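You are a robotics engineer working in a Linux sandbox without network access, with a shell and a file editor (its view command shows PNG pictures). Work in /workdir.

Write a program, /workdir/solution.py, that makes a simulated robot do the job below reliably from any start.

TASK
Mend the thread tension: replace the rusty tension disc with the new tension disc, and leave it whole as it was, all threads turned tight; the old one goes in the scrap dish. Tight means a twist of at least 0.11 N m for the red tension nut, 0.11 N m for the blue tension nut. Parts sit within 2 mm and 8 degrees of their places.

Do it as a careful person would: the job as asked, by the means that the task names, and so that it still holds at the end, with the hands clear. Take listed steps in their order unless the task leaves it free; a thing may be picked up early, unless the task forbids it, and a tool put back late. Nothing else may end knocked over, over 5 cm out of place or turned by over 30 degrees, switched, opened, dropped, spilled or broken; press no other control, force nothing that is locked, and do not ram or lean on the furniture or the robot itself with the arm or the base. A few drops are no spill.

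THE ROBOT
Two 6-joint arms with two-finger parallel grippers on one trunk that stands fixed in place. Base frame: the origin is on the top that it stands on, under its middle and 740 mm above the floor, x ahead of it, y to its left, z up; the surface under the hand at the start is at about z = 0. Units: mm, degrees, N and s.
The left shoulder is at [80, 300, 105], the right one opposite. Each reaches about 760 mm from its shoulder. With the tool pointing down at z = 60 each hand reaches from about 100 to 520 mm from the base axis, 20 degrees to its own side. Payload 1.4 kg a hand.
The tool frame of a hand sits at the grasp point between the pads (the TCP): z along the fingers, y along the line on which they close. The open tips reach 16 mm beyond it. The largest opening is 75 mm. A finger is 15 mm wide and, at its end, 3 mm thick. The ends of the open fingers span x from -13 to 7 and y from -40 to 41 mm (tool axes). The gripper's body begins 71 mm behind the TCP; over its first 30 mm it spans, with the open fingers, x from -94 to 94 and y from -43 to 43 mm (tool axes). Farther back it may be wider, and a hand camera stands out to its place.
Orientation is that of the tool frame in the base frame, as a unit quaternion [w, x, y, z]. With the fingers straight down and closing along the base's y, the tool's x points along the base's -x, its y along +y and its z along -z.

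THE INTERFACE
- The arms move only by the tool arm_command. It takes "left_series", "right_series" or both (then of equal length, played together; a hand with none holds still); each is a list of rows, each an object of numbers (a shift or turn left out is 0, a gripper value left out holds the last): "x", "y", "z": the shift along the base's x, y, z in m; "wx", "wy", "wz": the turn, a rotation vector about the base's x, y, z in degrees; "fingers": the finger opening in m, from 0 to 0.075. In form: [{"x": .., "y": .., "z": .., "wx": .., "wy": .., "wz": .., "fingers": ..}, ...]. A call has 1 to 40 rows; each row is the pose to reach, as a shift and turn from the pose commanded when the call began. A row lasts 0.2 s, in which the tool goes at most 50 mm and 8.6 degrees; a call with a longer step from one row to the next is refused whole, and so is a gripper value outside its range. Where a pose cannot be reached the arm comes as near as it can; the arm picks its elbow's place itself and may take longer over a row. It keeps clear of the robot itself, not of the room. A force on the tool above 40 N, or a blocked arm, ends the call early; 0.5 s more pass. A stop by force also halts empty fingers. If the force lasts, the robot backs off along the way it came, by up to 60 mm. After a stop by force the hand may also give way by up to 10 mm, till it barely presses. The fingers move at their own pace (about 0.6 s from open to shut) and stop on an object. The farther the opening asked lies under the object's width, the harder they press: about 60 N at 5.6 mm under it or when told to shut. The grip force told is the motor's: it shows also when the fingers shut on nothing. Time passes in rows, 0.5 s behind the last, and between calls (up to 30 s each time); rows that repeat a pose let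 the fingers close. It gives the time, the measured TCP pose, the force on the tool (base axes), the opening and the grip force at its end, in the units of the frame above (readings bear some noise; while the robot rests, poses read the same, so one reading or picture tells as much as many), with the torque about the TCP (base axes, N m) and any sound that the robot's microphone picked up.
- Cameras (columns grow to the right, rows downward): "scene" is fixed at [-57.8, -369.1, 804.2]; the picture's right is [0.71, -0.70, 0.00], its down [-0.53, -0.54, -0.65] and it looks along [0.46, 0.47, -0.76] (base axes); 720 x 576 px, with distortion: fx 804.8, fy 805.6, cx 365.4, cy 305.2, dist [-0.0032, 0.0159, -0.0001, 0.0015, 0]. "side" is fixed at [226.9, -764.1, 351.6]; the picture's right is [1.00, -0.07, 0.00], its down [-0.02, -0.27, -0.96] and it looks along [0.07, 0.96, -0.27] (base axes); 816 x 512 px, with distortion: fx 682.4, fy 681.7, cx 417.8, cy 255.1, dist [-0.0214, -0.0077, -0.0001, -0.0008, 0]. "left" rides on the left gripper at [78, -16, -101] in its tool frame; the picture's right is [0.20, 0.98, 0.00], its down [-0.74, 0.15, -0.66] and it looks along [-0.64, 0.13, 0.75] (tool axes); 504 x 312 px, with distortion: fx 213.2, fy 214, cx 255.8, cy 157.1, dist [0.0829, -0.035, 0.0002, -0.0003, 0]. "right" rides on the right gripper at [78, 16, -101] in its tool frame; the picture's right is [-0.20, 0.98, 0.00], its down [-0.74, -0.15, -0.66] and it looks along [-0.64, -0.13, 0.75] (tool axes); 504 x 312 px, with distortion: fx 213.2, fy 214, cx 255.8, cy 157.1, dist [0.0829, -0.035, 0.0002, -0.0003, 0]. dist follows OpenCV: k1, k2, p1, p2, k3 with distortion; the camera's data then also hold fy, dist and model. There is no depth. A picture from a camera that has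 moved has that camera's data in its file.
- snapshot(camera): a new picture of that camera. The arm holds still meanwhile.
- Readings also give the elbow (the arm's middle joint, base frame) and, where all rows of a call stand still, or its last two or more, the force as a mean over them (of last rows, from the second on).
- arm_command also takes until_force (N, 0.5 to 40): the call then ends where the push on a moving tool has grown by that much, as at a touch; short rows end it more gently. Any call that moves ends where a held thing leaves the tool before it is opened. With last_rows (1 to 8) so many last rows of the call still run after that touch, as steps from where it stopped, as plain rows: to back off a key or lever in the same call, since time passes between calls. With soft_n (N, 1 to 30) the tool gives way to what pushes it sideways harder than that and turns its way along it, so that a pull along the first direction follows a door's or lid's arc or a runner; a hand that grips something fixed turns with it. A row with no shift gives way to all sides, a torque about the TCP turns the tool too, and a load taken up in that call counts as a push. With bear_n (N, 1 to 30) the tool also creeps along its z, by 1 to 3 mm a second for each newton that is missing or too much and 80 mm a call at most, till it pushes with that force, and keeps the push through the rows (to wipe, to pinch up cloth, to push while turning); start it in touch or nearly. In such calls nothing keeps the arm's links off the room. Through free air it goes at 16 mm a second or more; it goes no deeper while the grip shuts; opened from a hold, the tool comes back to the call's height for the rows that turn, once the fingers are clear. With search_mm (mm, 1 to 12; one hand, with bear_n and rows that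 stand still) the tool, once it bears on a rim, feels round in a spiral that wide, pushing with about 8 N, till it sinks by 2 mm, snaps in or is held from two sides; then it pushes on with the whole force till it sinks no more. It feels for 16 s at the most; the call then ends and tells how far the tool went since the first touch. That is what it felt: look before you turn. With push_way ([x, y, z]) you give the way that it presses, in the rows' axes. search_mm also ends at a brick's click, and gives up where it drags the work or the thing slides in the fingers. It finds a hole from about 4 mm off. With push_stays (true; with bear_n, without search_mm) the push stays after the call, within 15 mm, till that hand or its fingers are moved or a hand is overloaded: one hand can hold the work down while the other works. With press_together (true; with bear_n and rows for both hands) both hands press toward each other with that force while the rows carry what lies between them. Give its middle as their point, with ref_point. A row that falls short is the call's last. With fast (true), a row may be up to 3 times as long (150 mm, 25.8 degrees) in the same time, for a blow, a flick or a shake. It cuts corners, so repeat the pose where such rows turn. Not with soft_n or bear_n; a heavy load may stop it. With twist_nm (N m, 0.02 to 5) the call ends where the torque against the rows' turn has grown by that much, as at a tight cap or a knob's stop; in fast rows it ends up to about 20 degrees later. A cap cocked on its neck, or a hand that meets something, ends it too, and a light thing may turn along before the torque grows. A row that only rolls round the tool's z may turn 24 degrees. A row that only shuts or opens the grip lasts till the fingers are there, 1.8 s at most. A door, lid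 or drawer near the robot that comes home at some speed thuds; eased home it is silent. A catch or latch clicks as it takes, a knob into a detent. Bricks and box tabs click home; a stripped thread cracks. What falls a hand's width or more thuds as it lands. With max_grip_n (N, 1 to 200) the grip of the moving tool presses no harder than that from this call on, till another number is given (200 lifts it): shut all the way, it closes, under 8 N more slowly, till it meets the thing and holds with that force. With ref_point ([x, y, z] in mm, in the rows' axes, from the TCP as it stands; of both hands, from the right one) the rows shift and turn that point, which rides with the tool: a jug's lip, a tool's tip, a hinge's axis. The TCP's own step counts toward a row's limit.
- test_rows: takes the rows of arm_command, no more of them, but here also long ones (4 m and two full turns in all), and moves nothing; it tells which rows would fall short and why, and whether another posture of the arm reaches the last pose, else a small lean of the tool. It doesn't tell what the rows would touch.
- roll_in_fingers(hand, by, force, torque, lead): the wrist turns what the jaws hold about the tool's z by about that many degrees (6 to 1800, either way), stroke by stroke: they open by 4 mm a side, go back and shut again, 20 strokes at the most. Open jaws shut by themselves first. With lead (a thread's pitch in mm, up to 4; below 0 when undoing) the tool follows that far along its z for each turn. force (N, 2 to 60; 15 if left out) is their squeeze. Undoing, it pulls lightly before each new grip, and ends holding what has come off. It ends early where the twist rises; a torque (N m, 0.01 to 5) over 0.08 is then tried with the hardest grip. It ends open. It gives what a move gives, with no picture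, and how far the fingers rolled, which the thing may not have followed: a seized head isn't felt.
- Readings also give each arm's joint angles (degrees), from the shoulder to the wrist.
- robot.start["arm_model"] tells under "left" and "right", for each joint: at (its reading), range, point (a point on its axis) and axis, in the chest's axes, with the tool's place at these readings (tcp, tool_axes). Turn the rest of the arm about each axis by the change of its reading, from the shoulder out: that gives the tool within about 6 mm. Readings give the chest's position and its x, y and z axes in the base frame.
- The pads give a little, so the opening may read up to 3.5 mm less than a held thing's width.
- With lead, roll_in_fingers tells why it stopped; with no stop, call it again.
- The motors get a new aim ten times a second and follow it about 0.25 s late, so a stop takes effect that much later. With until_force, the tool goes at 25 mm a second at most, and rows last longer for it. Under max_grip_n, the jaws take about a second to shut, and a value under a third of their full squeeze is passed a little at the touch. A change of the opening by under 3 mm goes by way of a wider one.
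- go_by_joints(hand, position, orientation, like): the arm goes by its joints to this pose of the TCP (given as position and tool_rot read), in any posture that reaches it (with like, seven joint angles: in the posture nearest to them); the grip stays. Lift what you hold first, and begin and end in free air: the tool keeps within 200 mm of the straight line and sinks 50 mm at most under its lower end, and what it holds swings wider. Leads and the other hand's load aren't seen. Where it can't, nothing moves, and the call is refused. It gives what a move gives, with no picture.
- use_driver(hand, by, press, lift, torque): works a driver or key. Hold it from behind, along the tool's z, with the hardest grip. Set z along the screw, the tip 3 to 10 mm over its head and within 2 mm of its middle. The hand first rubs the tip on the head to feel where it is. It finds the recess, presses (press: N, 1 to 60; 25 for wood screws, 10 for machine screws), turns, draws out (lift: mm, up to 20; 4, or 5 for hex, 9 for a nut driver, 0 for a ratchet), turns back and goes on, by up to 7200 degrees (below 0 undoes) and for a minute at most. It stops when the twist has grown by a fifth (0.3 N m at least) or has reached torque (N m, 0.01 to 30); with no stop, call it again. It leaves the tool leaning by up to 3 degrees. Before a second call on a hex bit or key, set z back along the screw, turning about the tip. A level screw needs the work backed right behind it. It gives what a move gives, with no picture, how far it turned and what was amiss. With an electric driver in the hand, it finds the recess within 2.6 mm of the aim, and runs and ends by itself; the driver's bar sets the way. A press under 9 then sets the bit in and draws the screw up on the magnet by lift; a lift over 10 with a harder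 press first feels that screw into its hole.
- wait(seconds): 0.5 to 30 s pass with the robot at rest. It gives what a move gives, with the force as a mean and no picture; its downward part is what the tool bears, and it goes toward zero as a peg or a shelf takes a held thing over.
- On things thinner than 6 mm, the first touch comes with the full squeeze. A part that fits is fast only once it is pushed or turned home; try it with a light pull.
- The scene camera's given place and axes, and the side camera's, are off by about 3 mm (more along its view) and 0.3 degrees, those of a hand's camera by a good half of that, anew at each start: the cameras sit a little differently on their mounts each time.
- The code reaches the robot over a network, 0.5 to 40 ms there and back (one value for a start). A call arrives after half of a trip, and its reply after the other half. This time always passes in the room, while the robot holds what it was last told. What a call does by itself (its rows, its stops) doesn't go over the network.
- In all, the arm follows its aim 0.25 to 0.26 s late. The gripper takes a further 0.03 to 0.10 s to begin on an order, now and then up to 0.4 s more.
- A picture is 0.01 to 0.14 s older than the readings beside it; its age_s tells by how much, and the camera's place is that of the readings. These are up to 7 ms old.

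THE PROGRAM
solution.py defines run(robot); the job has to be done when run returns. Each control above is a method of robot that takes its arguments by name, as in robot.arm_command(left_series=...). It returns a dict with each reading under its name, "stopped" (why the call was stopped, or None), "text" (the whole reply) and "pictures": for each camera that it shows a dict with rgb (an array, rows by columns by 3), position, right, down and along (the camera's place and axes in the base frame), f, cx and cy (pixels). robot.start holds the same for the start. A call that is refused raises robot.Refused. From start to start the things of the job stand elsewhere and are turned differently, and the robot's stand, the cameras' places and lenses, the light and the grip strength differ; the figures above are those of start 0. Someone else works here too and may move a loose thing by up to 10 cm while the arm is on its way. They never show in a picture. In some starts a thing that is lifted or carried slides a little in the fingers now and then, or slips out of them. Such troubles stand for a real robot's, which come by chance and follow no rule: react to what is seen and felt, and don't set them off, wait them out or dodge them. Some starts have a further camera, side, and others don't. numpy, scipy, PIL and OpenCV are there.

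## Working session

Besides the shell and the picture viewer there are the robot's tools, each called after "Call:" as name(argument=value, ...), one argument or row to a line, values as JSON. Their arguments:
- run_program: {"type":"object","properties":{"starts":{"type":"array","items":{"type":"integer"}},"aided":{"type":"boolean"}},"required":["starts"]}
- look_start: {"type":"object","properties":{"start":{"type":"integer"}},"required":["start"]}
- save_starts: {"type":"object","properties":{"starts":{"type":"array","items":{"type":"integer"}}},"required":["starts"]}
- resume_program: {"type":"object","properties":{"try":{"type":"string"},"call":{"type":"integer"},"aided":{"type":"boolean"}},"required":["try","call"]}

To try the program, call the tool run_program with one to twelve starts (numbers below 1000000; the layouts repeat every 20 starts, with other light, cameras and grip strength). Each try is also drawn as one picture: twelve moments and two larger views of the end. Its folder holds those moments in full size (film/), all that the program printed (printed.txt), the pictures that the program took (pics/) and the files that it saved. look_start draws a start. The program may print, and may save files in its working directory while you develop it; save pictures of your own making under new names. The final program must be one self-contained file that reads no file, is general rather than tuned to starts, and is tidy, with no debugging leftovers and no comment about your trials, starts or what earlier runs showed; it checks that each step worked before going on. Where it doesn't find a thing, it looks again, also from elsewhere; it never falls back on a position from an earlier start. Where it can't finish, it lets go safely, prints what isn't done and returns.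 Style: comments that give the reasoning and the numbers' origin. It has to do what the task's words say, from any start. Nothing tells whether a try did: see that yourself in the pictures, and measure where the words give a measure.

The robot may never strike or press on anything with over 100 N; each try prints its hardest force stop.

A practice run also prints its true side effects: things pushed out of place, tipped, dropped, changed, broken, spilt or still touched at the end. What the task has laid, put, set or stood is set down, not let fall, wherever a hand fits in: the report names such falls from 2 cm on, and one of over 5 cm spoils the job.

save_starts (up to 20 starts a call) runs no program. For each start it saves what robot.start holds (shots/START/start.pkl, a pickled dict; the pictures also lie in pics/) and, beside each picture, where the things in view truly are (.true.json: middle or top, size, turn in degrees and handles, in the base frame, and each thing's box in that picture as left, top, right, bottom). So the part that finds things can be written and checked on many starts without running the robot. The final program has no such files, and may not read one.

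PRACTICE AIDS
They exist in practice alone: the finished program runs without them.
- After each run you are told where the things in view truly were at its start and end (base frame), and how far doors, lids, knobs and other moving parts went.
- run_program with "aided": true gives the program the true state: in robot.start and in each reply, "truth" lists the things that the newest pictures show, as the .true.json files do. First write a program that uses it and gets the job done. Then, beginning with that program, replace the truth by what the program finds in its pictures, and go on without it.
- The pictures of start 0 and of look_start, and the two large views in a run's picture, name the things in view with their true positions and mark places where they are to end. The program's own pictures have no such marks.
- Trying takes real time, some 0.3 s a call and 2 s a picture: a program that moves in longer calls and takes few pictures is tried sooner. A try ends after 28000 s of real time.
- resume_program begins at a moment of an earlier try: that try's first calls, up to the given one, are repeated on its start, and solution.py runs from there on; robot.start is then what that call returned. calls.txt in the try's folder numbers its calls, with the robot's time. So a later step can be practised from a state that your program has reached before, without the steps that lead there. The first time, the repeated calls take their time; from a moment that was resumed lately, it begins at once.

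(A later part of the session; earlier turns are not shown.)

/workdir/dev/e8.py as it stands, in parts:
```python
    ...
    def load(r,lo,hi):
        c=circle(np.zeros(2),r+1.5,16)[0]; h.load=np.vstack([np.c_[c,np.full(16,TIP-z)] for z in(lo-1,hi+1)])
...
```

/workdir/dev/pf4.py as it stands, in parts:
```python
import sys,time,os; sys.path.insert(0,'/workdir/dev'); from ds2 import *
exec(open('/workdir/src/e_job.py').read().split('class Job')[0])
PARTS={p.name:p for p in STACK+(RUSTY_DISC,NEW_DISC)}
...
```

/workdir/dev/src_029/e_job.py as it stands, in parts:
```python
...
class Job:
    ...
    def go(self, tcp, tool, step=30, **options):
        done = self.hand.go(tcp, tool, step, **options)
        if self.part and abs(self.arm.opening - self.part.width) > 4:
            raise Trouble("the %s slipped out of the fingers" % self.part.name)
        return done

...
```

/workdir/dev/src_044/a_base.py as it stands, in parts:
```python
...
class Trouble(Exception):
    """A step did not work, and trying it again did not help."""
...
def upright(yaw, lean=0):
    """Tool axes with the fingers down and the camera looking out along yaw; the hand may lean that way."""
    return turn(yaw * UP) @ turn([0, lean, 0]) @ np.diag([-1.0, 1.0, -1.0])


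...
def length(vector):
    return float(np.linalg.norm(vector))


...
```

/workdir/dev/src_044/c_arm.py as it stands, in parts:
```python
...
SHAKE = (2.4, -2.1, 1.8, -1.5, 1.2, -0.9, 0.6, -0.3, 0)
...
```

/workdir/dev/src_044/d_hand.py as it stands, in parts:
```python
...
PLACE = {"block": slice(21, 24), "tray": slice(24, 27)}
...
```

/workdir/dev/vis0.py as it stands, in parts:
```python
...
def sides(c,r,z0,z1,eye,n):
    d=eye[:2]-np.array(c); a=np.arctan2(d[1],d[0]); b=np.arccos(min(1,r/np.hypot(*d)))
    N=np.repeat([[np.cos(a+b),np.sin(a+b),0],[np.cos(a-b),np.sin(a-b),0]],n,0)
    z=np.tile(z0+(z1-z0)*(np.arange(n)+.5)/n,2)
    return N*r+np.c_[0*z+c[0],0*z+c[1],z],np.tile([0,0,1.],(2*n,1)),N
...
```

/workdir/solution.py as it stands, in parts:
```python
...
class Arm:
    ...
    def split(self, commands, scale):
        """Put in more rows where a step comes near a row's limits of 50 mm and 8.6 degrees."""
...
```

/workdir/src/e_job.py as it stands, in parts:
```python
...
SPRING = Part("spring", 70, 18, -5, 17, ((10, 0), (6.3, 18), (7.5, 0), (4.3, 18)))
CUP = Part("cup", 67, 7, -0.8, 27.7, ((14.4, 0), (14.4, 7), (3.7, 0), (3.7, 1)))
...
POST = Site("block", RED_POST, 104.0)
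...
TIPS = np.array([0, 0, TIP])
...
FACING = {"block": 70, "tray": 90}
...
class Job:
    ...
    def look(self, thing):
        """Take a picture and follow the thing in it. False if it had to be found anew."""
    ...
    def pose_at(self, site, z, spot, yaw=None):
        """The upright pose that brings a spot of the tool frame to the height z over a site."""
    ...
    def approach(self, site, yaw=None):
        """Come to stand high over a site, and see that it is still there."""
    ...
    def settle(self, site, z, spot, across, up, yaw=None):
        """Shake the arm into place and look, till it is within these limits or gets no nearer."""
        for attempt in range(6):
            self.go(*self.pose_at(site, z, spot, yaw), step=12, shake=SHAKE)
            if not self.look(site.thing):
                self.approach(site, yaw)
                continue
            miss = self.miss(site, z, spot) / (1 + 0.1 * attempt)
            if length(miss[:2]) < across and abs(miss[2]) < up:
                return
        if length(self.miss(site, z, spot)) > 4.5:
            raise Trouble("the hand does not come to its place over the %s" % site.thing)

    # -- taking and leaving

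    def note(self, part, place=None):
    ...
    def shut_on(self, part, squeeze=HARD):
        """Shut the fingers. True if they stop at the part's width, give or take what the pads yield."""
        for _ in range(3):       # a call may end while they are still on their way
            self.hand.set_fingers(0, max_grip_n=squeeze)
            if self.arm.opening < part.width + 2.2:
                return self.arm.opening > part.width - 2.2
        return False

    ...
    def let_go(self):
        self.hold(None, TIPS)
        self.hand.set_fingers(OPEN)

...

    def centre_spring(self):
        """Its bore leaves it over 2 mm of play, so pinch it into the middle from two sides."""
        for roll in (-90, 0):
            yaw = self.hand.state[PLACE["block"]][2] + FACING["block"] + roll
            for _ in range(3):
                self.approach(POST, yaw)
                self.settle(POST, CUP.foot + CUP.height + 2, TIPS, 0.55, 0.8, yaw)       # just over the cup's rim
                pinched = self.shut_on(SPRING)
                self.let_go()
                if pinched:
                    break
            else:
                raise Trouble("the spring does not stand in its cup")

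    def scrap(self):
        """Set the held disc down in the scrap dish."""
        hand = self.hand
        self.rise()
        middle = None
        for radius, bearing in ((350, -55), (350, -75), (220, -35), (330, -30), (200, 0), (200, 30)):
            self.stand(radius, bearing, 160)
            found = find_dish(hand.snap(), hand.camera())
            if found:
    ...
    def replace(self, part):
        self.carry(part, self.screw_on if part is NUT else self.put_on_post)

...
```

View /workdir/dev/d264.png

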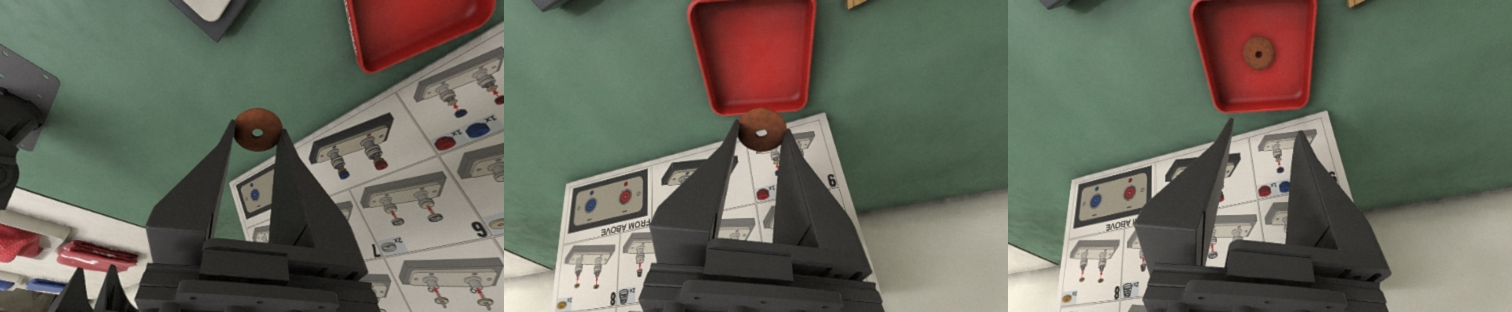

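Call:
run_program(
  starts=[279,299,319,339],
  aided=true,
)

```text
start 279: the program ran to its end; ended at 703 s after 439 calls; force stops 0; side effects: none; picture: runs/045_start279/film.png
truly, at the start (base frame, mm): tension block middle [139.0, 92.0, 52.0], turned -104.0 degrees; tension disc middle [202.0, 289.0, 22.0], turned -88.0 degrees; tension disc middle [150.0, 136.0, 61.0], turned -104.0 degrees; felt pad middle [150.0, 136.0, 65.0], turned -104.0 degrees; spring cup middle [150.0, 136.0, 70.0], turned -104.0 degrees; cone spring middle [150.0, 136.0, 79.0], turned -104.0 degrees; stop washer middle [150.0, 136.0, 90.0], turned -104.0 degrees; felt pad middle [128.0, 48.0, 54.0], turned -104.0 degrees; tension disc middle [128.0, 48.0, 58.0], turned -104.0 degrees; tension disc middle [128.0, 48.0, 61.0], turned -104.0 degrees; felt pad middle [128.0, 48.0, 65.0], turned -104.0 degrees; spring cup middle [128.0, 48.0, 71.0], turned -104.0 degrees; cone spring middle [128.0, 48.0, 79.0], turned -104.0 degrees; stop washer middle [128.0, 48.0, 90.0], turned -104.0 degrees; red tension nut middle [150.0, 136.0, 100.0], turned -104.0 degrees; blue tension nut middle [128.0, 48.0, 99.0], turned -104.0 degrees
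truly, at the end (base frame, mm): tension block middle [139.0, 92.0, 52.0], turned -104.0 degrees; tension disc middle [150.0, 135.0, 58.0], turned -154.0 degrees; tension disc middle [150.0, 136.0, 61.0], turned -106.0 degrees; felt pad middle [150.0, 136.0, 65.0], turned -106.0 degrees; spring cup middle [150.0, 135.0, 71.0], turned -106.0 degrees; cone spring middle [150.0, 136.0, 79.0], turned -106.0 degrees; stop washer middle [150.0, 136.0, 90.0], turned -106.0 degrees; felt pad middle [128.0, 48.0, 54.0], turned -104.0 degrees; tension disc middle [128.0, 48.0, 58.0], turned -104.0 degrees; tension disc middle [128.0, 48.0, 61.0], turned -104.0 degrees; felt pad middle [128.0, 48.0, 65.0], turned -104.0 degrees; spring cup middle [128.0, 48.0, 71.0], turned -104.0 degrees; cone spring middle [128.0, 48.0, 79.0], turned -104.0 degrees; stop washer middle [128.0, 48.0, 90.0], turned -104.0 degrees; red tension nut middle [150.0, 136.0, 99.0], turned -144.0 degrees; blue tension nut middle [128.0, 48.0, 99.0], turned -104.0 degrees
post [142.5 133.8] blockyaw -104.1376965538582 bearing -63.60785031738659
released [('spri', [150.0, 135.0, 70.0], 0), ('cone', [151.0, 135.0, 79.0], 0)] miss [-0.1 -0.2  2.4] open 41.8
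 settled -90 [('spri', [150.0, 135.0, 70.0], 0), ('cone', [151.0, 135.0, 79.0], 0)] miss [0.5 0.1 0.6] open 41.8
 shut [('spri', [150.0, 135.0, 70.0], 0), ('cone', [150.0, 136.0, 79.0], 0)] miss [0.4 0.5 0.6] open 17.5
 open [('spri', [150.0, 135.0, 70.0], 0), ('cone', [150.0, 136.0, 79.0], 0)] miss [0.4 0.4 0.5] open 42.6
 settled 0 [('spri', [150.0, 135.0, 70.0], 0), ('cone', [150.0, 136.0, 79.0], 0)] miss [-0.2  0.1  0.5] open 42.6
 shut [('spri', [150.0, 135.0, 70.0], 0), ('cone', [150.0, 136.0, 79.0], 1)] miss [ 0.1 -0.3  0.4] open 16.7
 open [('spri', [150.0, 135.0, 70.0], 0), ('cone', [150.0, 136.0, 79.0], 0)] miss [ 0.1 -0.3  0.4] open 41.8
washer on [('spri', [150.0, 135.0, 70.0], 0), ('cone', [150.0, 136.0, 79.0], 0), ('stop', [150.0, 136.0, 90.0], 0)] miss  open 41.8
before tighten [('spri', [150.0, 135.0, 71.0], 0), ('cone', [150.0, 136.0, 79.0], 0), ('stop', [150.0, 136.0, 90.0], 0), ('red ', [150.0, 136.0, 99.0], 0)] miss  open 23.6
after tighten [('spri', [150.0, 135.0, 71.0], 0), ('cone', [150.0, 136.0, 79.0], 0), ('stop', [150.0, 136.0, 90.0], 0), ('red ', [150.0, 136.0, 99.0], 0)] miss  open 41.8
Done.

start 299: the program ran to its end; ended at 790 s after 505 calls; force stops 0; side effects: none; picture: runs/045_start299/film.png
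truly, at the start (base frame, mm): tension block middle [139.0, 92.0, 52.0], turned -104.0 degrees; felt pad middle [150.0, 136.0, 54.0], turned -104.0 degrees; tension disc middle [202.0, 289.0, 22.0], turned -88.0 degrees; tension disc middle [150.0, 136.0, 61.0], turned -104.0 degrees; felt pad middle [150.0, 136.0, 65.0], turned -104.0 degrees; spring cup middle [150.0, 136.0, 70.0], turned -104.0 degrees; cone spring middle [150.0, 136.0, 79.0], turned -104.0 degrees; stop washer middle [150.0, 136.0, 90.0], turned -104.0 degrees; felt pad middle [128.0, 48.0, 54.0], turned -104.0 degrees; tension disc middle [128.0, 48.0, 58.0], turned -104.0 degrees; tension disc middle [128.0, 48.0, 61.0], turned -104.0 degrees; felt pad middle [128.0, 48.0, 65.0], turned -104.0 degrees; spring cup middle [128.0, 48.0, 71.0], turned -104.0 degrees; cone spring middle [128.0, 48.0, 79.0], turned -104.0 degrees; stop washer middle [128.0, 48.0, 90.0], turned -104.0 degrees; red tension nut middle [150.0, 136.0, 100.0], turned -104.0 degrees
truly, at the end (base frame, mm): tension block middle [139.0, 92.0, 52.0], turned -104.0 degrees; felt pad middle [149.0, 135.0, 54.0], turned -105.0 degrees; tension disc middle [150.0, 135.0, 58.0], turned -154.0 degrees; tension disc middle [150.0, 136.0, 61.0], turned -106.0 degrees; felt pad middle [150.0, 136.0, 65.0], turned -106.0 degrees; spring cup middle [150.0, 135.0, 71.0], turned -105.0 degrees; cone spring middle [149.0, 136.0, 79.0], turned -106.0 degrees; stop washer middle [150.0, 135.0, 90.0], turned -106.0 degrees; felt pad middle [128.0, 48.0, 54.0], turned -104.0 degrees; tension disc middle [128.0, 48.0, 58.0], turned -104.0 degrees; tension disc middle [128.0, 48.0, 61.0], turned -104.0 degrees; felt pad middle [128.0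, 48.0, 65.0], turned -104.0 degrees; spring cup middle [128.0, 48.0, 71.0], turned -104.0 degrees; cone spring middle [128.0, 48.0, 79.0], turned -104.0 degrees; stop washer middle [128.0, 48.0, 90.0], turned -104.0 degrees; red tension nut middle [150.0, 136.0, 99.0], turned -136.0 degrees
post [143.4 134.1] blockyaw -103.84228990225598 bearing -63.28613547411754
released [('spri', [150.0, 135.0, 70.0], 0), ('cone', [151.0, 136.0, 79.0], 0)] miss [-0.7  0.5  0.4] open 42.5
 settled -90 [('spri', [150.0, 135.0, 70.0], 0), ('cone', [151.0, 136.0, 79.0], 0)] miss [-0.3  0.  -0.6] open 42.5
 shut [('spri', [150.0, 135.0, 70.0], 0), ('cone', [150.0, 137.0, 79.0], 0)] miss [-0.4 -0.1 -0.6] open 17.0
 open [('spri', [150.0, 135.0, 70.0], 0), ('cone', [150.0, 137.0, 79.0], 0)] miss [-0.5 -0.1 -0.6] open 42.2
 settled 0 [('spri', [150.0, 135.0, 70.0], 0), ('cone', [150.0, 137.0, 79.0], 0)] miss [-0.5 -0.2  0.5] open 42.2
 shut [('spri', [150.0, 135.0, 70.0], 0), ('cone', [149.0, 136.0, 79.0], 0)] miss [-0.5 -0.2  0.5] open 16.7
 open [('spri', [150.0, 135.0, 70.0], 0), ('cone', [149.0, 136.0, 79.0], 0)] miss [-0.6 -0.2  0.5] open 41.5
washer on [('spri', [150.0, 135.0, 70.0], 0), ('cone', [149.0, 136.0, 79.0], 0), ('stop', [150.0, 135.0, 90.0], 0)] miss  open 41.8
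before tighten [('spri', [150.0, 135.0, 71.0], 0), ('cone', [149.0, 136.0, 79.0], 0), ('stop', [150.0, 135.0, 90.0], 0), ('red ', [150.0, 136.0, 99.0], 0)] miss  open 24.1
after tighten [('spri', [150.0, 135.0, 71.0], 0), ('cone', [149.0, 136.0, 79.0], 0), ('stop', [150.0, 135.0, 90.0], 0), ('red ', [150.0, 136.0, 99.0], 0)] miss  open 42.2
Done.

start 319: the program ran to its end; ended at 690 s after 434 calls; force stops 0; side effects: none; picture: runs/045_start319/film.png
truly, at the start (base frame, mm): tension block middle [139.0, 92.0, 52.0], turned -104.0 degrees; tension disc middle [202.0, 289.0, 22.0], turned -88.0 degrees; tension disc middle [150.0, 136.0, 61.0], turned -104.0 degrees; felt pad middle [150.0, 136.0, 65.0], turned -104.0 degrees; spring cup middle [150.0, 136.0, 70.0], turned -104.0 degrees; cone spring middle [150.0, 136.0, 79.0], turned -104.0 degrees; stop washer middle [150.0, 136.0, 90.0], turned -104.0 degrees; felt pad middle [128.0, 48.0, 54.0], turned -104.0 degrees; tension disc middle [128.0, 48.0, 58.0], turned -104.0 degrees; tension disc middle [128.0, 48.0, 61.0], turned -104.0 degrees; felt pad middle [128.0, 48.0, 65.0], turned -104.0 degrees; spring cup middle [128.0, 48.0, 71.0], turned -104.0 degrees; cone spring middle [128.0, 48.0, 79.0], turned -104.0 degrees; stop washer middle [128.0, 48.0, 90.0], turned -104.0 degrees; red tension nut middle [150.0, 136.0, 100.0], turned -104.0 degrees; blue tension nut middle [128.0, 48.0, 99.0], turned -104.0 degrees
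truly, at the end (base frame, mm): tension block middle [139.0, 92.0, 52.0], turned -104.0 degrees; tension disc middle [150.0, 135.0, 58.0], turned -155.0 degrees; tension disc middle [150.0, 135.0, 61.0], turned -106.0 degrees; felt pad middle [150.0, 135.0, 65.0], turned -106.0 degrees; spring cup middle [150.0, 135.0, 71.0], turned -104.0 degrees; cone spring middle [150.0, 136.0, 79.0], turned -107.0 degrees; stop washer middle [150.0, 135.0, 90.0], turned -105.0 degrees; felt pad middle [128.0, 48.0, 54.0], turned -104.0 degrees; tension disc middle [128.0, 48.0, 58.0], turned -104.0 degrees; tension disc middle [128.0, 48.0, 61.0], turned -104.0 degrees; felt pad middle [128.0, 48.0, 65.0], turned -104.0 degrees; spring cup middle [128.0, 48.0, 71.0], turned -104.0 degrees; cone spring middle [128.0, 48.0, 79.0], turned -104.0 degrees; stop washer middle [128.0, 48.0, 90.0], turned -104.0 degrees; red tension nut middle [150.0, 136.0, 99.0], turned -138.0 degrees; blue tension nut middle [128.0, 48.0, 99.0], turned -104.0 degrees
post [142.8 133.7] blockyaw -104.06729349656021 bearing -63.46829421293397
released [('spri', [150.0, 135.0, 70.0], 0), ('cone', [151.0, 134.0, 79.0], 0)] miss [-1.1 -0.9  0.6] open 41.6
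 settled -90 [('spri', [150.0, 135.0, 70.0], 0), ('cone', [151.0, 134.0, 79.0], 0)] miss [-0.2  0.3 -0.2] open 41.6
 shut [('spri', [150.0, 135.0, 70.0], 0), ('cone', [149.0, 135.0, 79.0], 0)] miss [ 0.2  0.3 -0.3] open 17.1
 open [('spri', [150.0, 135.0, 70.0], 0), ('cone', [149.0, 135.0, 79.0], 0)] miss [ 0.1  0.4 -0.3] open 42.0
 settled 0 [('spri', [150.0, 135.0, 70.0], 0), ('cone', [149.0, 135.0, 79.0], 0)] miss [0.4 0.2 0.9] open 42.0
 shut [('spri', [150.0, 135.0, 70.0], 0), ('cone', [150.0, 136.0, 79.0], 1)] miss [0.4 0.1 0.8] open 16.9
 open [('spri', [150.0, 135.0, 70.0], 0), ('cone', [150.0, 136.0, 79.0], 0)] miss [0.4 0.1 0.8] open 41.9
washer on [('spri', [150.0, 135.0, 70.0], 0), ('cone', [150.0, 136.0, 79.0], 0), ('stop', [150.0, 135.0, 90.0], 0)] miss  open 41.9
before tighten [('spri', [150.0, 135.0, 71.0], 0), ('cone', [150.0, 136.0, 79.0], 0), ('stop', [150.0, 135.0, 90.0], 0), ('red ', [150.0, 136.0, 99.0], 0)] miss  open 23.9
after tighten [('spri', [150.0, 135.0, 71.0], 0), ('cone', [150.0, 136.0, 79.0], 0), ('stop', [150.0, 135.0, 90.0], 0), ('red ', [150.0, 136.0, 99.0], 0)] miss  open 42.2
Done.

start 339: the program ran to its end; ended at 674 s after 421 calls; force stops 0; side effects: none; picture: runs/045_start339/film.png
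truly, at the start (base frame, mm): tension block middle [139.0, 92.0, 52.0], turned -104.0 degrees; tension disc middle [202.0, 289.0, 22.0], turned -88.0 degrees; tension disc middle [150.0, 136.0, 61.0], turned -104.0 degrees; felt pad middle [150.0, 136.0, 65.0], turned -104.0 degrees; spring cup middle [150.0, 136.0, 70.0], turned -104.0 degrees; cone spring middle [150.0, 136.0, 79.0], turned -104.0 degrees; stop washer middle [150.0, 136.0, 90.0], turned -104.0 degrees; tension disc middle [128.0, 48.0, 58.0], turned -104.0 degrees; tension disc middle [128.0, 48.0, 61.0], turned -104.0 degrees; felt pad middle [128.0, 48.0, 65.0], turned -104.0 degrees; spring cup middle [128.0, 48.0, 71.0], turned -104.0 degrees; cone spring middle [128.0, 48.0, 79.0], turned -104.0 degrees; stop washer middle [128.0, 48.0, 90.0], turned -104.0 degrees; red tension nut middle [150.0, 136.0, 100.0], turned -104.0 degrees; blue tension nut middle [128.0, 48.0, 99.0], turned -104.0 degrees; rusty tension disc middle [150.0, 136.0, 58.0], turned -104.0 degrees
truly, at the end (base frame, mm): tension block middle [139.0, 92.0, 52.0], turned -104.0 degrees; tension disc middle [150.0, 135.0, 58.0], turned -155.0 degrees; tension disc middle [150.0, 135.0, 61.0], turned -107.0 degrees; felt pad middle [150.0, 136.0, 65.0], turned -109.0 degrees; spring cup middle [150.0, 135.0, 71.0], turned -107.0 degrees; cone spring middle [150.0, 136.0, 79.0], turned -106.0 degrees; stop washer middle [150.0, 136.0, 90.0], turned -106.0 degrees; tension disc middle [128.0, 48.0, 58.0], turned -104.0 degrees; tension disc middle [128.0, 48.0, 61.0], turned -104.0 degrees; felt pad middle [128.0, 48.0, 65.0], turned -104.0 degrees; spring cup middle [128.0, 48.0, 71.0], turned -104.0 degrees; cone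 spring middle [128.0, 48.0, 79.0], turned -104.0 degrees; stop washer middle [128.0, 48.0, 90.0], turned -104.0 degrees; red tension nut middle [150.0, 136.0, 99.0], turned -142.0 degrees; blue tension nut middle [128.0, 48.0, 99.0], turned -104.0 degrees; rusty tension disc middle [233.0, -187.0, 6.0], turned -44.0 degrees
post [142.7 133.6] blockyaw -104.12455181633503 bearing -63.56885682591318
released [('spri', [150.0, 135.0, 70.0], 0), ('cone', [150.0, 135.0, 79.0], 0)] miss [-0.6 -0.8  1. ] open 42.1
 settled -90 [('spri', [150.0, 135.0, 70.0], 0), ('cone', [150.0, 135.0, 79.0], 0)] miss [ 0.4 -0.   0.4] open 42.1
 shut [('spri', [150.0, 135.0, 70.0], 0), ('cone', [149.0, 136.0, 79.0], 0)] miss [0.3 0.1 0.5] open 17.5
 open [('spri', [150.0, 135.0, 70.0], 0), ('cone', [149.0, 136.0, 79.0], 0)] miss [ 0.  -0.1  0.3] open 42.5
 settled 0 [('spri', [150.0, 135.0, 70.0], 0), ('cone', [149.0, 136.0, 79.0], 0)] miss [ 0.4  0.2 -0.2] open 42.5
 shut [('spri', [150.0, 135.0, 70.0], 0), ('cone', [150.0, 136.0, 79.0], 1)] miss [ 0.3  0.3 -0.2] open 16.6
 open [('spri', [150.0, 135.0, 70.0], 0), ('cone', [150.0, 136.0, 79.0], 0)] miss [ 0.3  0.3 -0.1] open 41.6
washer on [('spri', [150.0, 135.0, 70.0], 0), ('cone', [150.0, 136.0, 79.0], 0), ('stop', [150.0, 136.0, 90.0], 0)] miss  open 41.9
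before tighten [('spri', [150.0, 135.0, 71.0], 0), ('cone', [150.0, 136.0, 79.0], 0), ('stop', [150.0, 136.0, 90.0], 0), ('red ', [150.0, 136.0, 99.0], 0)] miss  open 23.8
after tighten [('spri', [150.0, 135.0, 71.0], 0), ('cone', [150.0, 136.0, 79.0], 0), ('stop', [150.0, 136.0, 90.0], 0), ('red ', [150.0, 136.0, 99.0], 0)] miss  open 41.8
Done.
```

Call:
run_program(
  starts=[259,239,219],
  aided=true,
)

```text
start 259: the program ran to its end; ended at 780 s after 488 calls; force stops 0; side effects: none; picture: runs/046_start259/film.png
truly, at the start (base frame, mm): tension block middle [139.0, 92.0, 52.0], turned -104.0 degrees; tension disc middle [202.0, 289.0, 22.0], turned -88.0 degrees; tension disc middle [150.0, 136.0, 61.0], turned -104.0 degrees; felt pad middle [150.0, 136.0, 65.0], turned -104.0 degrees; spring cup middle [150.0, 136.0, 70.0], turned -104.0 degrees; cone spring middle [150.0, 136.0, 79.0], turned -104.0 degrees; stop washer middle [150.0, 136.0, 90.0], turned -104.0 degrees; felt pad middle [128.0, 48.0, 54.0], turned -104.0 degrees; tension disc middle [128.0, 48.0, 58.0], turned -104.0 degrees; tension disc middle [128.0, 48.0, 61.0], turned -104.0 degrees; felt pad middle [128.0, 48.0, 65.0], turned -104.0 degrees; spring cup middle [128.0, 48.0, 71.0], turned -104.0 degrees; cone spring middle [128.0, 48.0, 79.0], turned -104.0 degrees; stop washer middle [128.0, 48.0, 90.0], turned -104.0 degrees; red tension nut middle [150.0, 136.0, 100.0], turned -104.0 degrees; blue tension nut middle [128.0, 48.0, 99.0], turned -104.0 degrees
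truly, at the end (base frame, mm): tension block middle [139.0, 92.0, 52.0], turned -104.0 degrees; tension disc middle [150.0, 136.0, 58.0], turned -154.0 degrees; tension disc middle [150.0, 135.0, 61.0], turned -106.0 degrees; felt pad middle [150.0, 135.0, 65.0], turned -106.0 degrees; spring cup middle [150.0, 135.0, 71.0], turned -106.0 degrees; cone spring middle [149.0, 135.0, 79.0], turned -106.0 degrees; stop washer middle [150.0, 136.0, 90.0], turned -104.0 degrees; felt pad middle [128.0, 48.0, 54.0], turned -104.0 degrees; tension disc middle [128.0, 48.0, 58.0], turned -104.0 degrees; tension disc middle [128.0, 48.0, 61.0], turned -104.0 degrees; felt pad middle [128.0, 48.0, 65.0], turned -104.0 degrees; spring cup middle [128.0, 48.0, 71.0], turned -104.0 degrees; cone spring middle [128.0, 48.0, 79.0], turned -104.0 degrees; stop washer middle [128.0, 48.0, 90.0], turned -104.0 degrees; red tension nut middle [150.0, 136.0, 99.0], turned -134.0 degrees; blue tension nut middle [128.0, 48.0, 99.0], turned -104.0 degrees
post [143.4 134. ] blockyaw -103.85129964290702 bearing -63.32146227674272
released [('spri', [150.0, 135.0, 70.0], 0), ('cone', [150.0, 136.0, 79.0], 0)] miss [-0.5 -0.3  1.1] open 41.9
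 settled -90 [('spri', [150.0, 135.0, 70.0], 0), ('cone', [150.0, 136.0, 79.0], 0)] miss [ 0.4 -0.2 -0. ] open 41.9
 shut [('spri', [150.0, 135.0, 70.0], 0), ('cone', [149.0, 136.0, 79.0], 0)] miss [ 0.5 -0.1 -0. ] open 17.2
 open [('spri', [150.0, 135.0, 70.0], 0), ('cone', [149.0, 136.0, 79.0], 0)] miss [ 0.3 -0.3 -0. ] open 42.2
 settled 0 [('spri', [150.0, 135.0, 70.0], 0), ('cone', [149.0, 136.0, 79.0], 0)] miss [-0.2 -1.  -1. ] open 42.2
 shut [('spri', [150.0, 135.0, 71.0], 0), ('cone', [149.0, 135.0, 79.0], 0)] miss [-0.1 -1.  -1. ] open 16.2
 open [('spri', [150.0, 135.0, 70.0], 0), ('cone', [149.0, 135.0, 79.0], 0)] miss [-0.1 -1.  -0.9] open 42.2
washer on [('spri', [150.0, 135.0, 70.0], 0), ('cone', [149.0, 135.0, 79.0], 0), ('stop', [150.0, 136.0, 90.0], 0)] miss  open 41.9
before tighten [('spri', [150.0, 135.0, 71.0], 0), ('cone', [149.0, 135.0, 79.0], 0), ('stop', [150.0, 136.0, 90.0], 0), ('red ', [150.0, 136.0, 99.0], 0)] miss  open 23.4
after tighten [('spri', [150.0, 135.0, 71.0], 0), ('cone', [149.0, 135.0, 79.0], 0), ('stop', [150.0, 136.0, 90.0], 0), ('red ', [150.0, 136.0, 99.0], 0)] miss  open 42.2
Done.

start 239: the program ran to its end; ended at 866 s after 532 calls; force stops 0; side effects: none; picture: runs/046_start239/film.png
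truly, at the start (base frame, mm): tension block middle [139.0, 92.0, 52.0], turned -104.0 degrees; felt pad middle [150.0, 136.0, 54.0], turned -104.0 degrees; tension disc middle [202.0, 289.0, 22.0], turned -88.0 degrees; tension disc middle [150.0, 136.0, 61.0], turned -104.0 degrees; felt pad middle [150.0, 136.0, 65.0], turned -104.0 degrees; spring cup middle [150.0, 136.0, 70.0], turned -104.0 degrees; cone spring middle [150.0, 136.0, 79.0], turned -104.0 degrees; stop washer middle [150.0, 136.0, 90.0], turned -104.0 degrees; felt pad middle [128.0, 48.0, 54.0], turned -104.0 degrees; tension disc middle [128.0, 48.0, 58.0], turned -104.0 degrees; tension disc middle [128.0, 48.0, 61.0], turned -104.0 degrees; felt pad middle [128.0, 48.0, 65.0], turned -104.0 degrees; spring cup middle [128.0, 48.0, 71.0], turned -104.0 degrees; cone spring middle [128.0, 48.0, 79.0], turned -104.0 degrees; stop washer middle [128.0, 48.0, 90.0], turned -104.0 degrees; red tension nut middle [150.0, 136.0, 100.0], turned -104.0 degrees
truly, at the end (base frame, mm): tension block middle [139.0, 92.0, 52.0], turned -104.0 degrees; felt pad middle [150.0, 136.0, 54.0], turned -104.0 degrees; tension disc middle [150.0, 136.0, 58.0], turned -155.0 degrees; tension disc middle [150.0, 135.0, 61.0], turned -106.0 degrees; felt pad middle [150.0, 135.0, 65.0], turned -106.0 degrees; spring cup middle [150.0, 135.0, 71.0], turned 135.0 degrees; cone spring middle [150.0, 136.0, 79.0], turned -86.0 degrees; stop washer middle [150.0, 135.0, 90.0], turned -106.0 degrees; felt pad middle [128.0, 48.0, 54.0], turned -104.0 degrees; tension disc middle [128.0, 48.0, 58.0], turned -104.0 degrees; tension disc middle [128.0, 48.0, 61.0], turned -104.0 degrees; felt pad middle [128.0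, 48.0, 65.0], turned -104.0 degrees; spring cup middle [128.0, 48.0, 71.0], turned -104.0 degrees; cone spring middle [128.0, 48.0, 79.0], turned -104.0 degrees; stop washer middle [128.0, 48.0, 90.0], turned -104.0 degrees; red tension nut middle [150.0, 136.0, 99.0], turned -140.0 degrees
With the cup: a part has slipped out of the fingers.
With the spring: the spring sticks on the post.
post [143.4 134. ] blockyaw -103.9493400679527 bearing -63.29097856094657
released [('spri', [150.0, 136.0, 70.0], 0), ('cone', [151.0, 136.0, 79.0], 0)] miss [-3.7  0.5  1.4] open 42.6
 settled -90 [('spri', [150.0, 136.0, 70.0], 0), ('cone', [151.0, 136.0, 79.0], 0)] miss [ 0.  -0.1 -0.1] open 42.6
 shut [('spri', [150.0, 136.0, 70.0], 0), ('cone', [150.0, 137.0, 79.0], 0)] miss [ 0.   0.2 -0. ] open 16.3
 open [('spri', [150.0, 136.0, 70.0], 0), ('cone', [150.0, 137.0, 79.0], 0)] miss [-0.2  0.  -0. ] open 42.2
 settled 0 [('spri', [150.0, 136.0, 70.0], 0), ('cone', [150.0, 137.0, 79.0], 0)] miss [-0.1  0.6  0.5] open 42.2
 shut [('spri', [150.0, 136.0, 70.0], 0), ('cone', [150.0, 136.0, 79.0], 1)] miss [-0.2  0.4  0.5] open 17.5
 open [('spri', [150.0, 136.0, 70.0], 0), ('cone', [150.0, 136.0, 79.0], 0)] miss [-0.3  0.3  0.4] open 42.6
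washer on [('spri', [150.0, 136.0, 70.0], 0), ('cone', [150.0, 136.0, 79.0], 0), ('stop', [150.0, 135.0, 90.0], 0)] miss [-2.2  0.1 -8.7] open 41.8
before tighten [('spri', [150.0, 135.0, 71.0], 0), ('cone', [150.0, 136.0, 79.0], 0), ('stop', [150.0, 135.0, 90.0], 0), ('red ', [150.0, 136.0, 99.0], 0)] miss  open 23.9
after tighten [('spri', [150.0, 135.0, 71.0], 0), ('cone', [150.0, 136.0, 79.0], 0), ('stop', [150.0, 135.0, 90.0], 0), ('red ', [150.0, 136.0, 99.0], 0)] miss  open 42.2
Done.

start 219: the program ran to its end; ended at 735 s after 455 calls; force stops 0; side effects: none; picture: runs/046_start219/film.png
truly, at the start (base frame, mm): tension block middle [139.0, 92.0, 52.0], turned -104.0 degrees; felt pad middle [150.0, 136.0, 54.0], turned -104.0 degrees; tension disc middle [202.0, 289.0, 22.0], turned -88.0 degrees; tension disc middle [150.0, 136.0, 61.0], turned -104.0 degrees; felt pad middle [150.0, 136.0, 65.0], turned -104.0 degrees; spring cup middle [150.0, 136.0, 70.0], turned -104.0 degrees; cone spring middle [150.0, 136.0, 79.0], turned -104.0 degrees; stop washer middle [150.0, 136.0, 90.0], turned -104.0 degrees; felt pad middle [128.0, 48.0, 54.0], turned -104.0 degrees; tension disc middle [128.0, 48.0, 58.0], turned -104.0 degrees; tension disc middle [128.0, 48.0, 61.0], turned -104.0 degrees; felt pad middle [128.0, 48.0, 65.0], turned -104.0 degrees; spring cup middle [128.0, 48.0, 71.0], turned -104.0 degrees; cone spring middle [128.0, 48.0, 79.0], turned -104.0 degrees; stop washer middle [128.0, 48.0, 90.0], turned -104.0 degrees; red tension nut middle [150.0, 136.0, 100.0], turned -104.0 degrees
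truly, at the end (base frame, mm): tension block middle [139.0, 92.0, 52.0], turned -104.0 degrees; felt pad middle [150.0, 136.0, 54.0], turned -105.0 degrees; tension disc middle [150.0, 135.0, 58.0], turned -155.0 degrees; tension disc middle [150.0, 135.0, 61.0], turned -106.0 degrees; felt pad middle [150.0, 135.0, 65.0], turned -106.0 degrees; spring cup middle [150.0, 135.0, 71.0], turned -106.0 degrees; cone spring middle [150.0, 135.0, 79.0], turned -106.0 degrees; stop washer middle [150.0, 135.0, 90.0], turned -106.0 degrees; felt pad middle [128.0, 48.0, 54.0], turned -104.0 degrees; tension disc middle [128.0, 48.0, 58.0], turned -104.0 degrees; tension disc middle [128.0, 48.0, 61.0], turned -104.0 degrees; felt pad middle [128.0, 48.0, 65.0], turned -104.0 degrees; spring cup middle [128.0, 48.0, 71.0], turned -104.0 degrees; cone spring middle [128.0, 48.0, 79.0], turned -104.0 degrees; stop washer middle [128.0, 48.0, 90.0], turned -104.0 degrees; red tension nut middle [150.0, 136.0, 99.0], turned -151.0 degrees
post [142.8 133.7] blockyaw -104.0321909412724 bearing -63.555720108579216
released [('spri', [150.0, 136.0, 70.0], 0), ('cone', [151.0, 135.0, 79.0], 0)] miss [-1.8  0.2  0.5] open 42.3
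 settled -90 [('spri', [150.0, 136.0, 70.0], 0), ('cone', [151.0, 135.0, 79.0], 0)] miss [-0.1  0.1  0.1] open 42.3
 shut [('spri', [150.0, 136.0, 70.0], 0), ('cone', [150.0, 136.0, 79.0], 0)] miss [-0.7  0.5  0.1] open 17.1
 open [('spri', [150.0, 136.0, 70.0], 0), ('cone', [150.0, 136.0, 79.0], 0)] miss [-0.7  0.4  0.1] open 42.1
 settled 0 [('spri', [150.0, 136.0, 70.0], 0), ('cone', [150.0, 136.0, 79.0], 0)] miss [-0.   0.2 -0.5] open 42.1
 shut [('spri', [150.0, 136.0, 70.0], 0), ('cone', [150.0, 135.0, 79.0], 0)] miss [-0.1 -0.1 -0.5] open 16.2
 open [('spri', [150.0, 136.0, 70.0], 0), ('cone', [150.0, 136.0, 79.0], 0)] miss [-0.1  0.  -0.5] open 42.1
washer on [('spri', [150.0, 136.0, 70.0], 0), ('cone', [150.0, 136.0, 79.0], 0), ('stop', [150.0, 135.0, 90.0], 0)] miss [-2.2  0.2 -8.2] open 41.9
before tighten [('spri', [150.0, 135.0, 71.0], 0), ('cone', [150.0, 135.0, 79.0], 0), ('stop', [150.0, 135.0, 90.0], 0), ('red ', [150.0, 136.0, 99.0], 0)] miss  open 23.6
after tighten [('spri', [150.0, 135.0, 71.0], 0), ('cone', [150.0, 135.0, 79.0], 0), ('stop', [150.0, 135.0, 90.0], 0), ('red ', [150.0, 136.0, 99.0], 0)] miss  open 41.9
Done.
```

```bash
cd /workdir && cp dev/solution_044.py solution.py; ls dev | tr '\n' ' '; echo; cat runs/044_start259/pics/000_left.json | head -c 600; echo; python3 - <<'E'
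import glob,json,numpy as np,os
calls=[l.split() for l in open('runs/044_start259/calls.txt')]
fs=sorted(glob.glob('runs/044_start259/pics/*_left.json'))
for f in fs[-62:-8]:
    j=json.load(open(f))
    print(os.path.basename(f)[:3],np.round(j['position'],1).tolist(),end=' | ')
E
```

```text
arm0.py ba.py base.py bk.py chgeval.py d264.png dbg.py dbg2.py dish_037.png dish_044.png dishmont.py dishpics.py drop.py drop2.py dropset.py ds2.py e1.py e10.py e11.py e12.py e2.py e3.py e4.py e5.py e6.py e7.py e8.py e9.py ends_037.png final.sh fing.py fitstat.py flip.py goon.py gp.py griptest.py inhand.py inj.py kin.py loceval.py locs.py m219.png measure.py mk.sh mkres.py mock.py mont.py montb.py pf.py pf2.py pf3.py pf4.py play.py reach.py rustcol.py share.py slides.py smoke.py solution_029.py solution_037.py solution_038.py solution_042.py solution_044.py src_029 src_037 src_038 src_042 src_044 t1.py trace_spring.py trace_spring2.py traystat.py two.png util.py vis0.py z219.png z239.png z242.png 
{"position": [319.3, 279.7, 230.1], "right": [-0.205, 0.9787, -0.0053], "down": [0.7434, 0.1592, 0.6497], "along": [0.6368, 0.1292, -0.7602], "f": 213.2, "cx": 255.8, "cy": 157.1, "fy": 214.0, "dist": [0.0829, -0.035, 0.0002, -0.0003, 0], "model": "radial", "age_s": 0.047}
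462 [198.5, 71.9, 258.5] | 465 [159.1, -222.5, 251.8] | 469 [156.4, -224.9, 239.0] | 472 [136.2, 231.9, 234.5] | 475 [140.3, 232.5, 131.9] | 480 [71.7, 160.4, 233.0] | 482 [73.7, 162.3, 223.6] | 489 [192.7, 269.9, 238.4] | 491 [190.6, 270.8, 135.7] | 493 [189.7, 270.8, 134.9] | 495 [192.7, 271.4, 136.0] | 497 [191.4, 270.7, 135.9] | 499 [191.3, 271.1, 134.5] | 505 [69.9, 158.3, 234.0] | 507 [71.5, 163.1, 222.8] | 509 [72.3, 163.3, 224.6] | 516 [110.6, 449.4, 240.9] | 518 [115.9, 448.9, 138.4] | 520 [114.1, 450.9, 138.5] | 525 [74.4, 162.6, 235.9] | 527 [72.1, 162.7, 222.9] | 529 [72.7, 161.7, 222.1] | 532 [73.0, 162.9, 221.7] | 539 [190.0, 334.1, 236.2] | 541 [189.9, 332.0, 135.2] | 543 [188.2, 329.8, 133.8] | 545 [189.0, 330.5, 133.8] | 550 [75.0, 159.4, 233.6] | 552 [73.7, 163.0, 223.1] | 559 [202.0, 304.0, 235.4] | 562 [208.1, 302.6, 122.7] | 567 [72.6, 162.5, 237.6] | 569 [72.5, 164.2, 228.2] | 571 [72.7, 163.1, 228.4] | 573 [73.0, 164.0, 227.7] | 575 [73.1, 164.2, 227.7] | 582 [176.6, 203.8, 239.3] | 584 [177.8, 201.7, 197.5] | 586 [175.6, 204.0, 196.9] | 588 [177.9, 202.9, 196.8] | 590 [175.7, 203.8, 196.3] | 592 [175.9, 203.8, 195.8] | 598 [73.9, 163.9, 234.3] | 600 [72.8, 161.8, 191.6] | 602 [73.6, 161.8, 192.2] | 604 [72.9, 162.9, 191.5] | 606 [73.7, 163.3, 193.2] | 608 [74.1, 163.8, 192.0] | 610 [74.4, 162.8, 193.3] | 615 [183.1, 392.2, 237.1] | 617 [186.7, 391.4, 135.2] | 622 [73.1, 163.4, 234.6] | 624 [71.8, 163.0, 222.5] | 626 [73.4, 162.8, 222.4] | 
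```

```bash
cd /workdir && python3 - <<'E'
p='src/e_job.py'
s=open(p).read()
old='''        """Shake the arm into place and look, till it is within these limits or gets no nearer."""
        for attempt in range(6):
            self.go(*self.pose_at(site, z, spot, yaw), step=12, shake=SHAKE)
            if not self.look(site.thing):
                self.approach(site, yaw)
                continue
            miss = self.miss(site, z, spot) / (1 + 0.1 * attempt)
            if length(miss[:2]) < across and abs(miss[2]) < up:
                return
'''
new='''        """Shake the arm into place and look, till it is within these limits or gets no nearer.

        across is one limit, or one each for the tool's x and y.
        """
        for attempt in range(6):
            tcp, tool = self.pose_at(site, z, spot, yaw)
            self.go(tcp, tool, step=12, shake=SHAKE)
            if not self.look(site.thing):
                self.approach(site, yaw)
                continue
            miss = self.miss(site, z, spot) @ tool / (1 + 0.1 * attempt)
            if length(miss[:2] / across) < 1 and abs(miss[2]) < up:
                return
'''
assert old in s; s=s.replace(old,new)
old=s[s.index('    def centre_spring(self):'):s.index('    def scrap(self):')]
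new='''    def centre_spring(self):
        """Its bore leaves it over 2 mm of play, so pinch it into the middle from two sides."""
        z = CUP.foot + CUP.height + 2        # just over the cup's rim
        for roll in (-90, 0):
            yaw = self.hand.state[PLACE["block"]][2] + FACING["block"] + roll
            # Only the line on which the fingers close counts. With 1.4 mm off on both, 2 mm would be reached.
            for limit in (0.5, 0.6, 0.8, 1.0, 1.2, 1.4):
                self.approach(POST, yaw)
                self.settle(POST, z, TIPS, (1.2, 0.35), 0.8, yaw)
                centred = self.shut_on(SPRING) and abs(self.miss(POST, z, TIPS) @ upright(yaw)[:, 1]) < limit
                self.let_go()
                if centred:
                    break
            else:
                raise Trouble("the spring does not stand in the middle of its cup")

'''
s=s.replace(old,new)
open(p,'w').write(s)
E
sh dev/final.sh; cat dev/smoke.py | head -30
python3 - <<'E'
import glob,json,numpy as np,os
fs=sorted(glob.glob('/workdir/runs/046_start239/pics/*_left.json'))
for f in fs[-110:-30]:
    j=json.load(open(f))
    print(os.path.basename(f)[:3],np.round(j['position']).astype(int).tolist(),end='|')
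E
```

```text
1584 solution.py
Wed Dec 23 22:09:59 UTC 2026
# runs the built solution.py against the kinematic mock, with a real fit on one logged picture
import sys,os,pickle
src=open('/workdir/dev/mock.py').read()
src=src.replace("""exec(''.join(open(f).read() for f in sorted(glob.glob('/workdir/src/[a-z]_*.py'))))""","""import os; os.chdir('/tmp'); exec(open('/workdir/solution.py').read()); _rec,_trk=Hand.recognise,Hand.track""")
src=src.replace("_take=","_take0=").replace("_take(s","_take0(s").replace("_t=Job","_t0=Job").replace("_t(s,","_t0(s,")
src=src.replace("    Hand.recognise=rec; Hand.track=lambda *a:True","""    def trk(h,p,thing):
        if r.pics<4: s,c=h.state,h.covariance; _trk(h,p,thing); h.state,h.covariance=s,c
        return True
    Hand.recognise=rec; Hand.track=trk""")
exec(src)
183 [116, 454, 159]|185 [116, 453, 158]|187 [115, 452, 158]|193 [133, 318, 279]|195 [272, 380, 283]|197 [148, 92, 284]|199 [81, 228, 279]|202 [152, 319, 242]|204 [188, 373, 242]|206 [122, 326, 240]|208 [145, 339, 239]|219 [118, 450, 238]|221 [115, 451, 154]|224 [114, 452, 154]|226 [114, 453, 154]|233 [72, 162, 238]|236 [73, 163, 183]|238 [73, 164, 182]|241 [72, 164, 218]|245 [189, 335, 241]|247 [190, 333, 155]|249 [190, 333, 153]|252 [190, 332, 155]|254 [189, 333, 154]|256 [189, 332, 154]|263 [71, 162, 233]|266 [74, 163, 177]|268 [73, 163, 176]|270 [73, 163, 176]|273 [73, 164, 215]|277 [191, 273, 237]|279 [192, 273, 151]|282 [191, 273, 151]|289 [72, 163, 234]|291 [73, 164, 171]|293 [73, 163, 172]|300 [199, 75, 261]|303 [157, -222, 256]|307 [156, -220, 244]|311 [139, 234, 235]|313 [141, 232, 133]|315 [141, 234, 132]|317 [141, 234, 134]|319 [140, 234, 133]|324 [72, 162, 235]|327 [72, 163, 223]|334 [192, 273, 238]|336 [193, 273, 134]|338 [192, 272, 136]|344 [73, 162, 235]|346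 [72, 164, 224]|348 [72, 164, 225]|355 [189, 333, 237]|357 [191, 334, 136]|359 [190, 332, 136]|365 [73, 164, 235]|367 [72, 164, 223]|374 [113, 455, 243]|376 [116, 450, 138]|378 [115, 452, 139]|384 [72, 163, 236]|386 [72, 163, 223]|388 [71, 164, 223]|390 [72, 165, 222]|392 [72, 165, 222]|394 [72, 163, 223]|402 [207, 302, 236]|404 [210, 304, 124]|409 [73, 159, 240]|411 [74, 164, 229]|413 [74, 164, 229]|426 [134, 316, 279]|428 [274, 380, 282]|430 [149, 91, 282]|432 [81, 226, 278]|435 [264, 303, 242]|437 [286, 396, 241]|439 [198, 353, 241]|441 [235, 403, 240]|451 [73, 162, 238]|
```

```bash
cd /workdir && python3 - <<'E'
import cv2,numpy as np
t=[]
for n in (402,404,409,411,413,435,441,451):
    a=cv2.imread('runs/046_start239/pics/%03d_left.png'%n)
    a=a if n in(435,441) else cv2.resize(a[50:206,130:382],None,fx=2,fy=2,interpolation=cv2.INTER_CUBIC)
    cv2.putText(a,str(n),(4,16),0,.55,(0,255,255),1); t.append(cv2.resize(a,(400,248)))
cv2.imwrite('dev/s239.png',np.vstack([np.hstack(t[:4]),np.hstack(t[4:])]))
E
sed -n 409,424p runs/046_start239/calls.txt; timeout 500 python3 dev/smoke.py 2>&1 | tail -8
```

```text
409 674.0 s arm_command
410 674.0 s snapshot
411 675.6 s arm_command
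412 678.9 s arm_command
413 678.9 s snapshot
414 682.1 s arm_command
415 682.1 s snapshot
416 682.2 s snapshot
417 683.5 s arm_command
418 683.5 s snapshot
419 684.4 s arm_command
420 684.4 s snapshot
421 686.0 s arm_command
422 689.1 s arm_command
423 689.1 s snapshot
424 692.4 s arm_command
```

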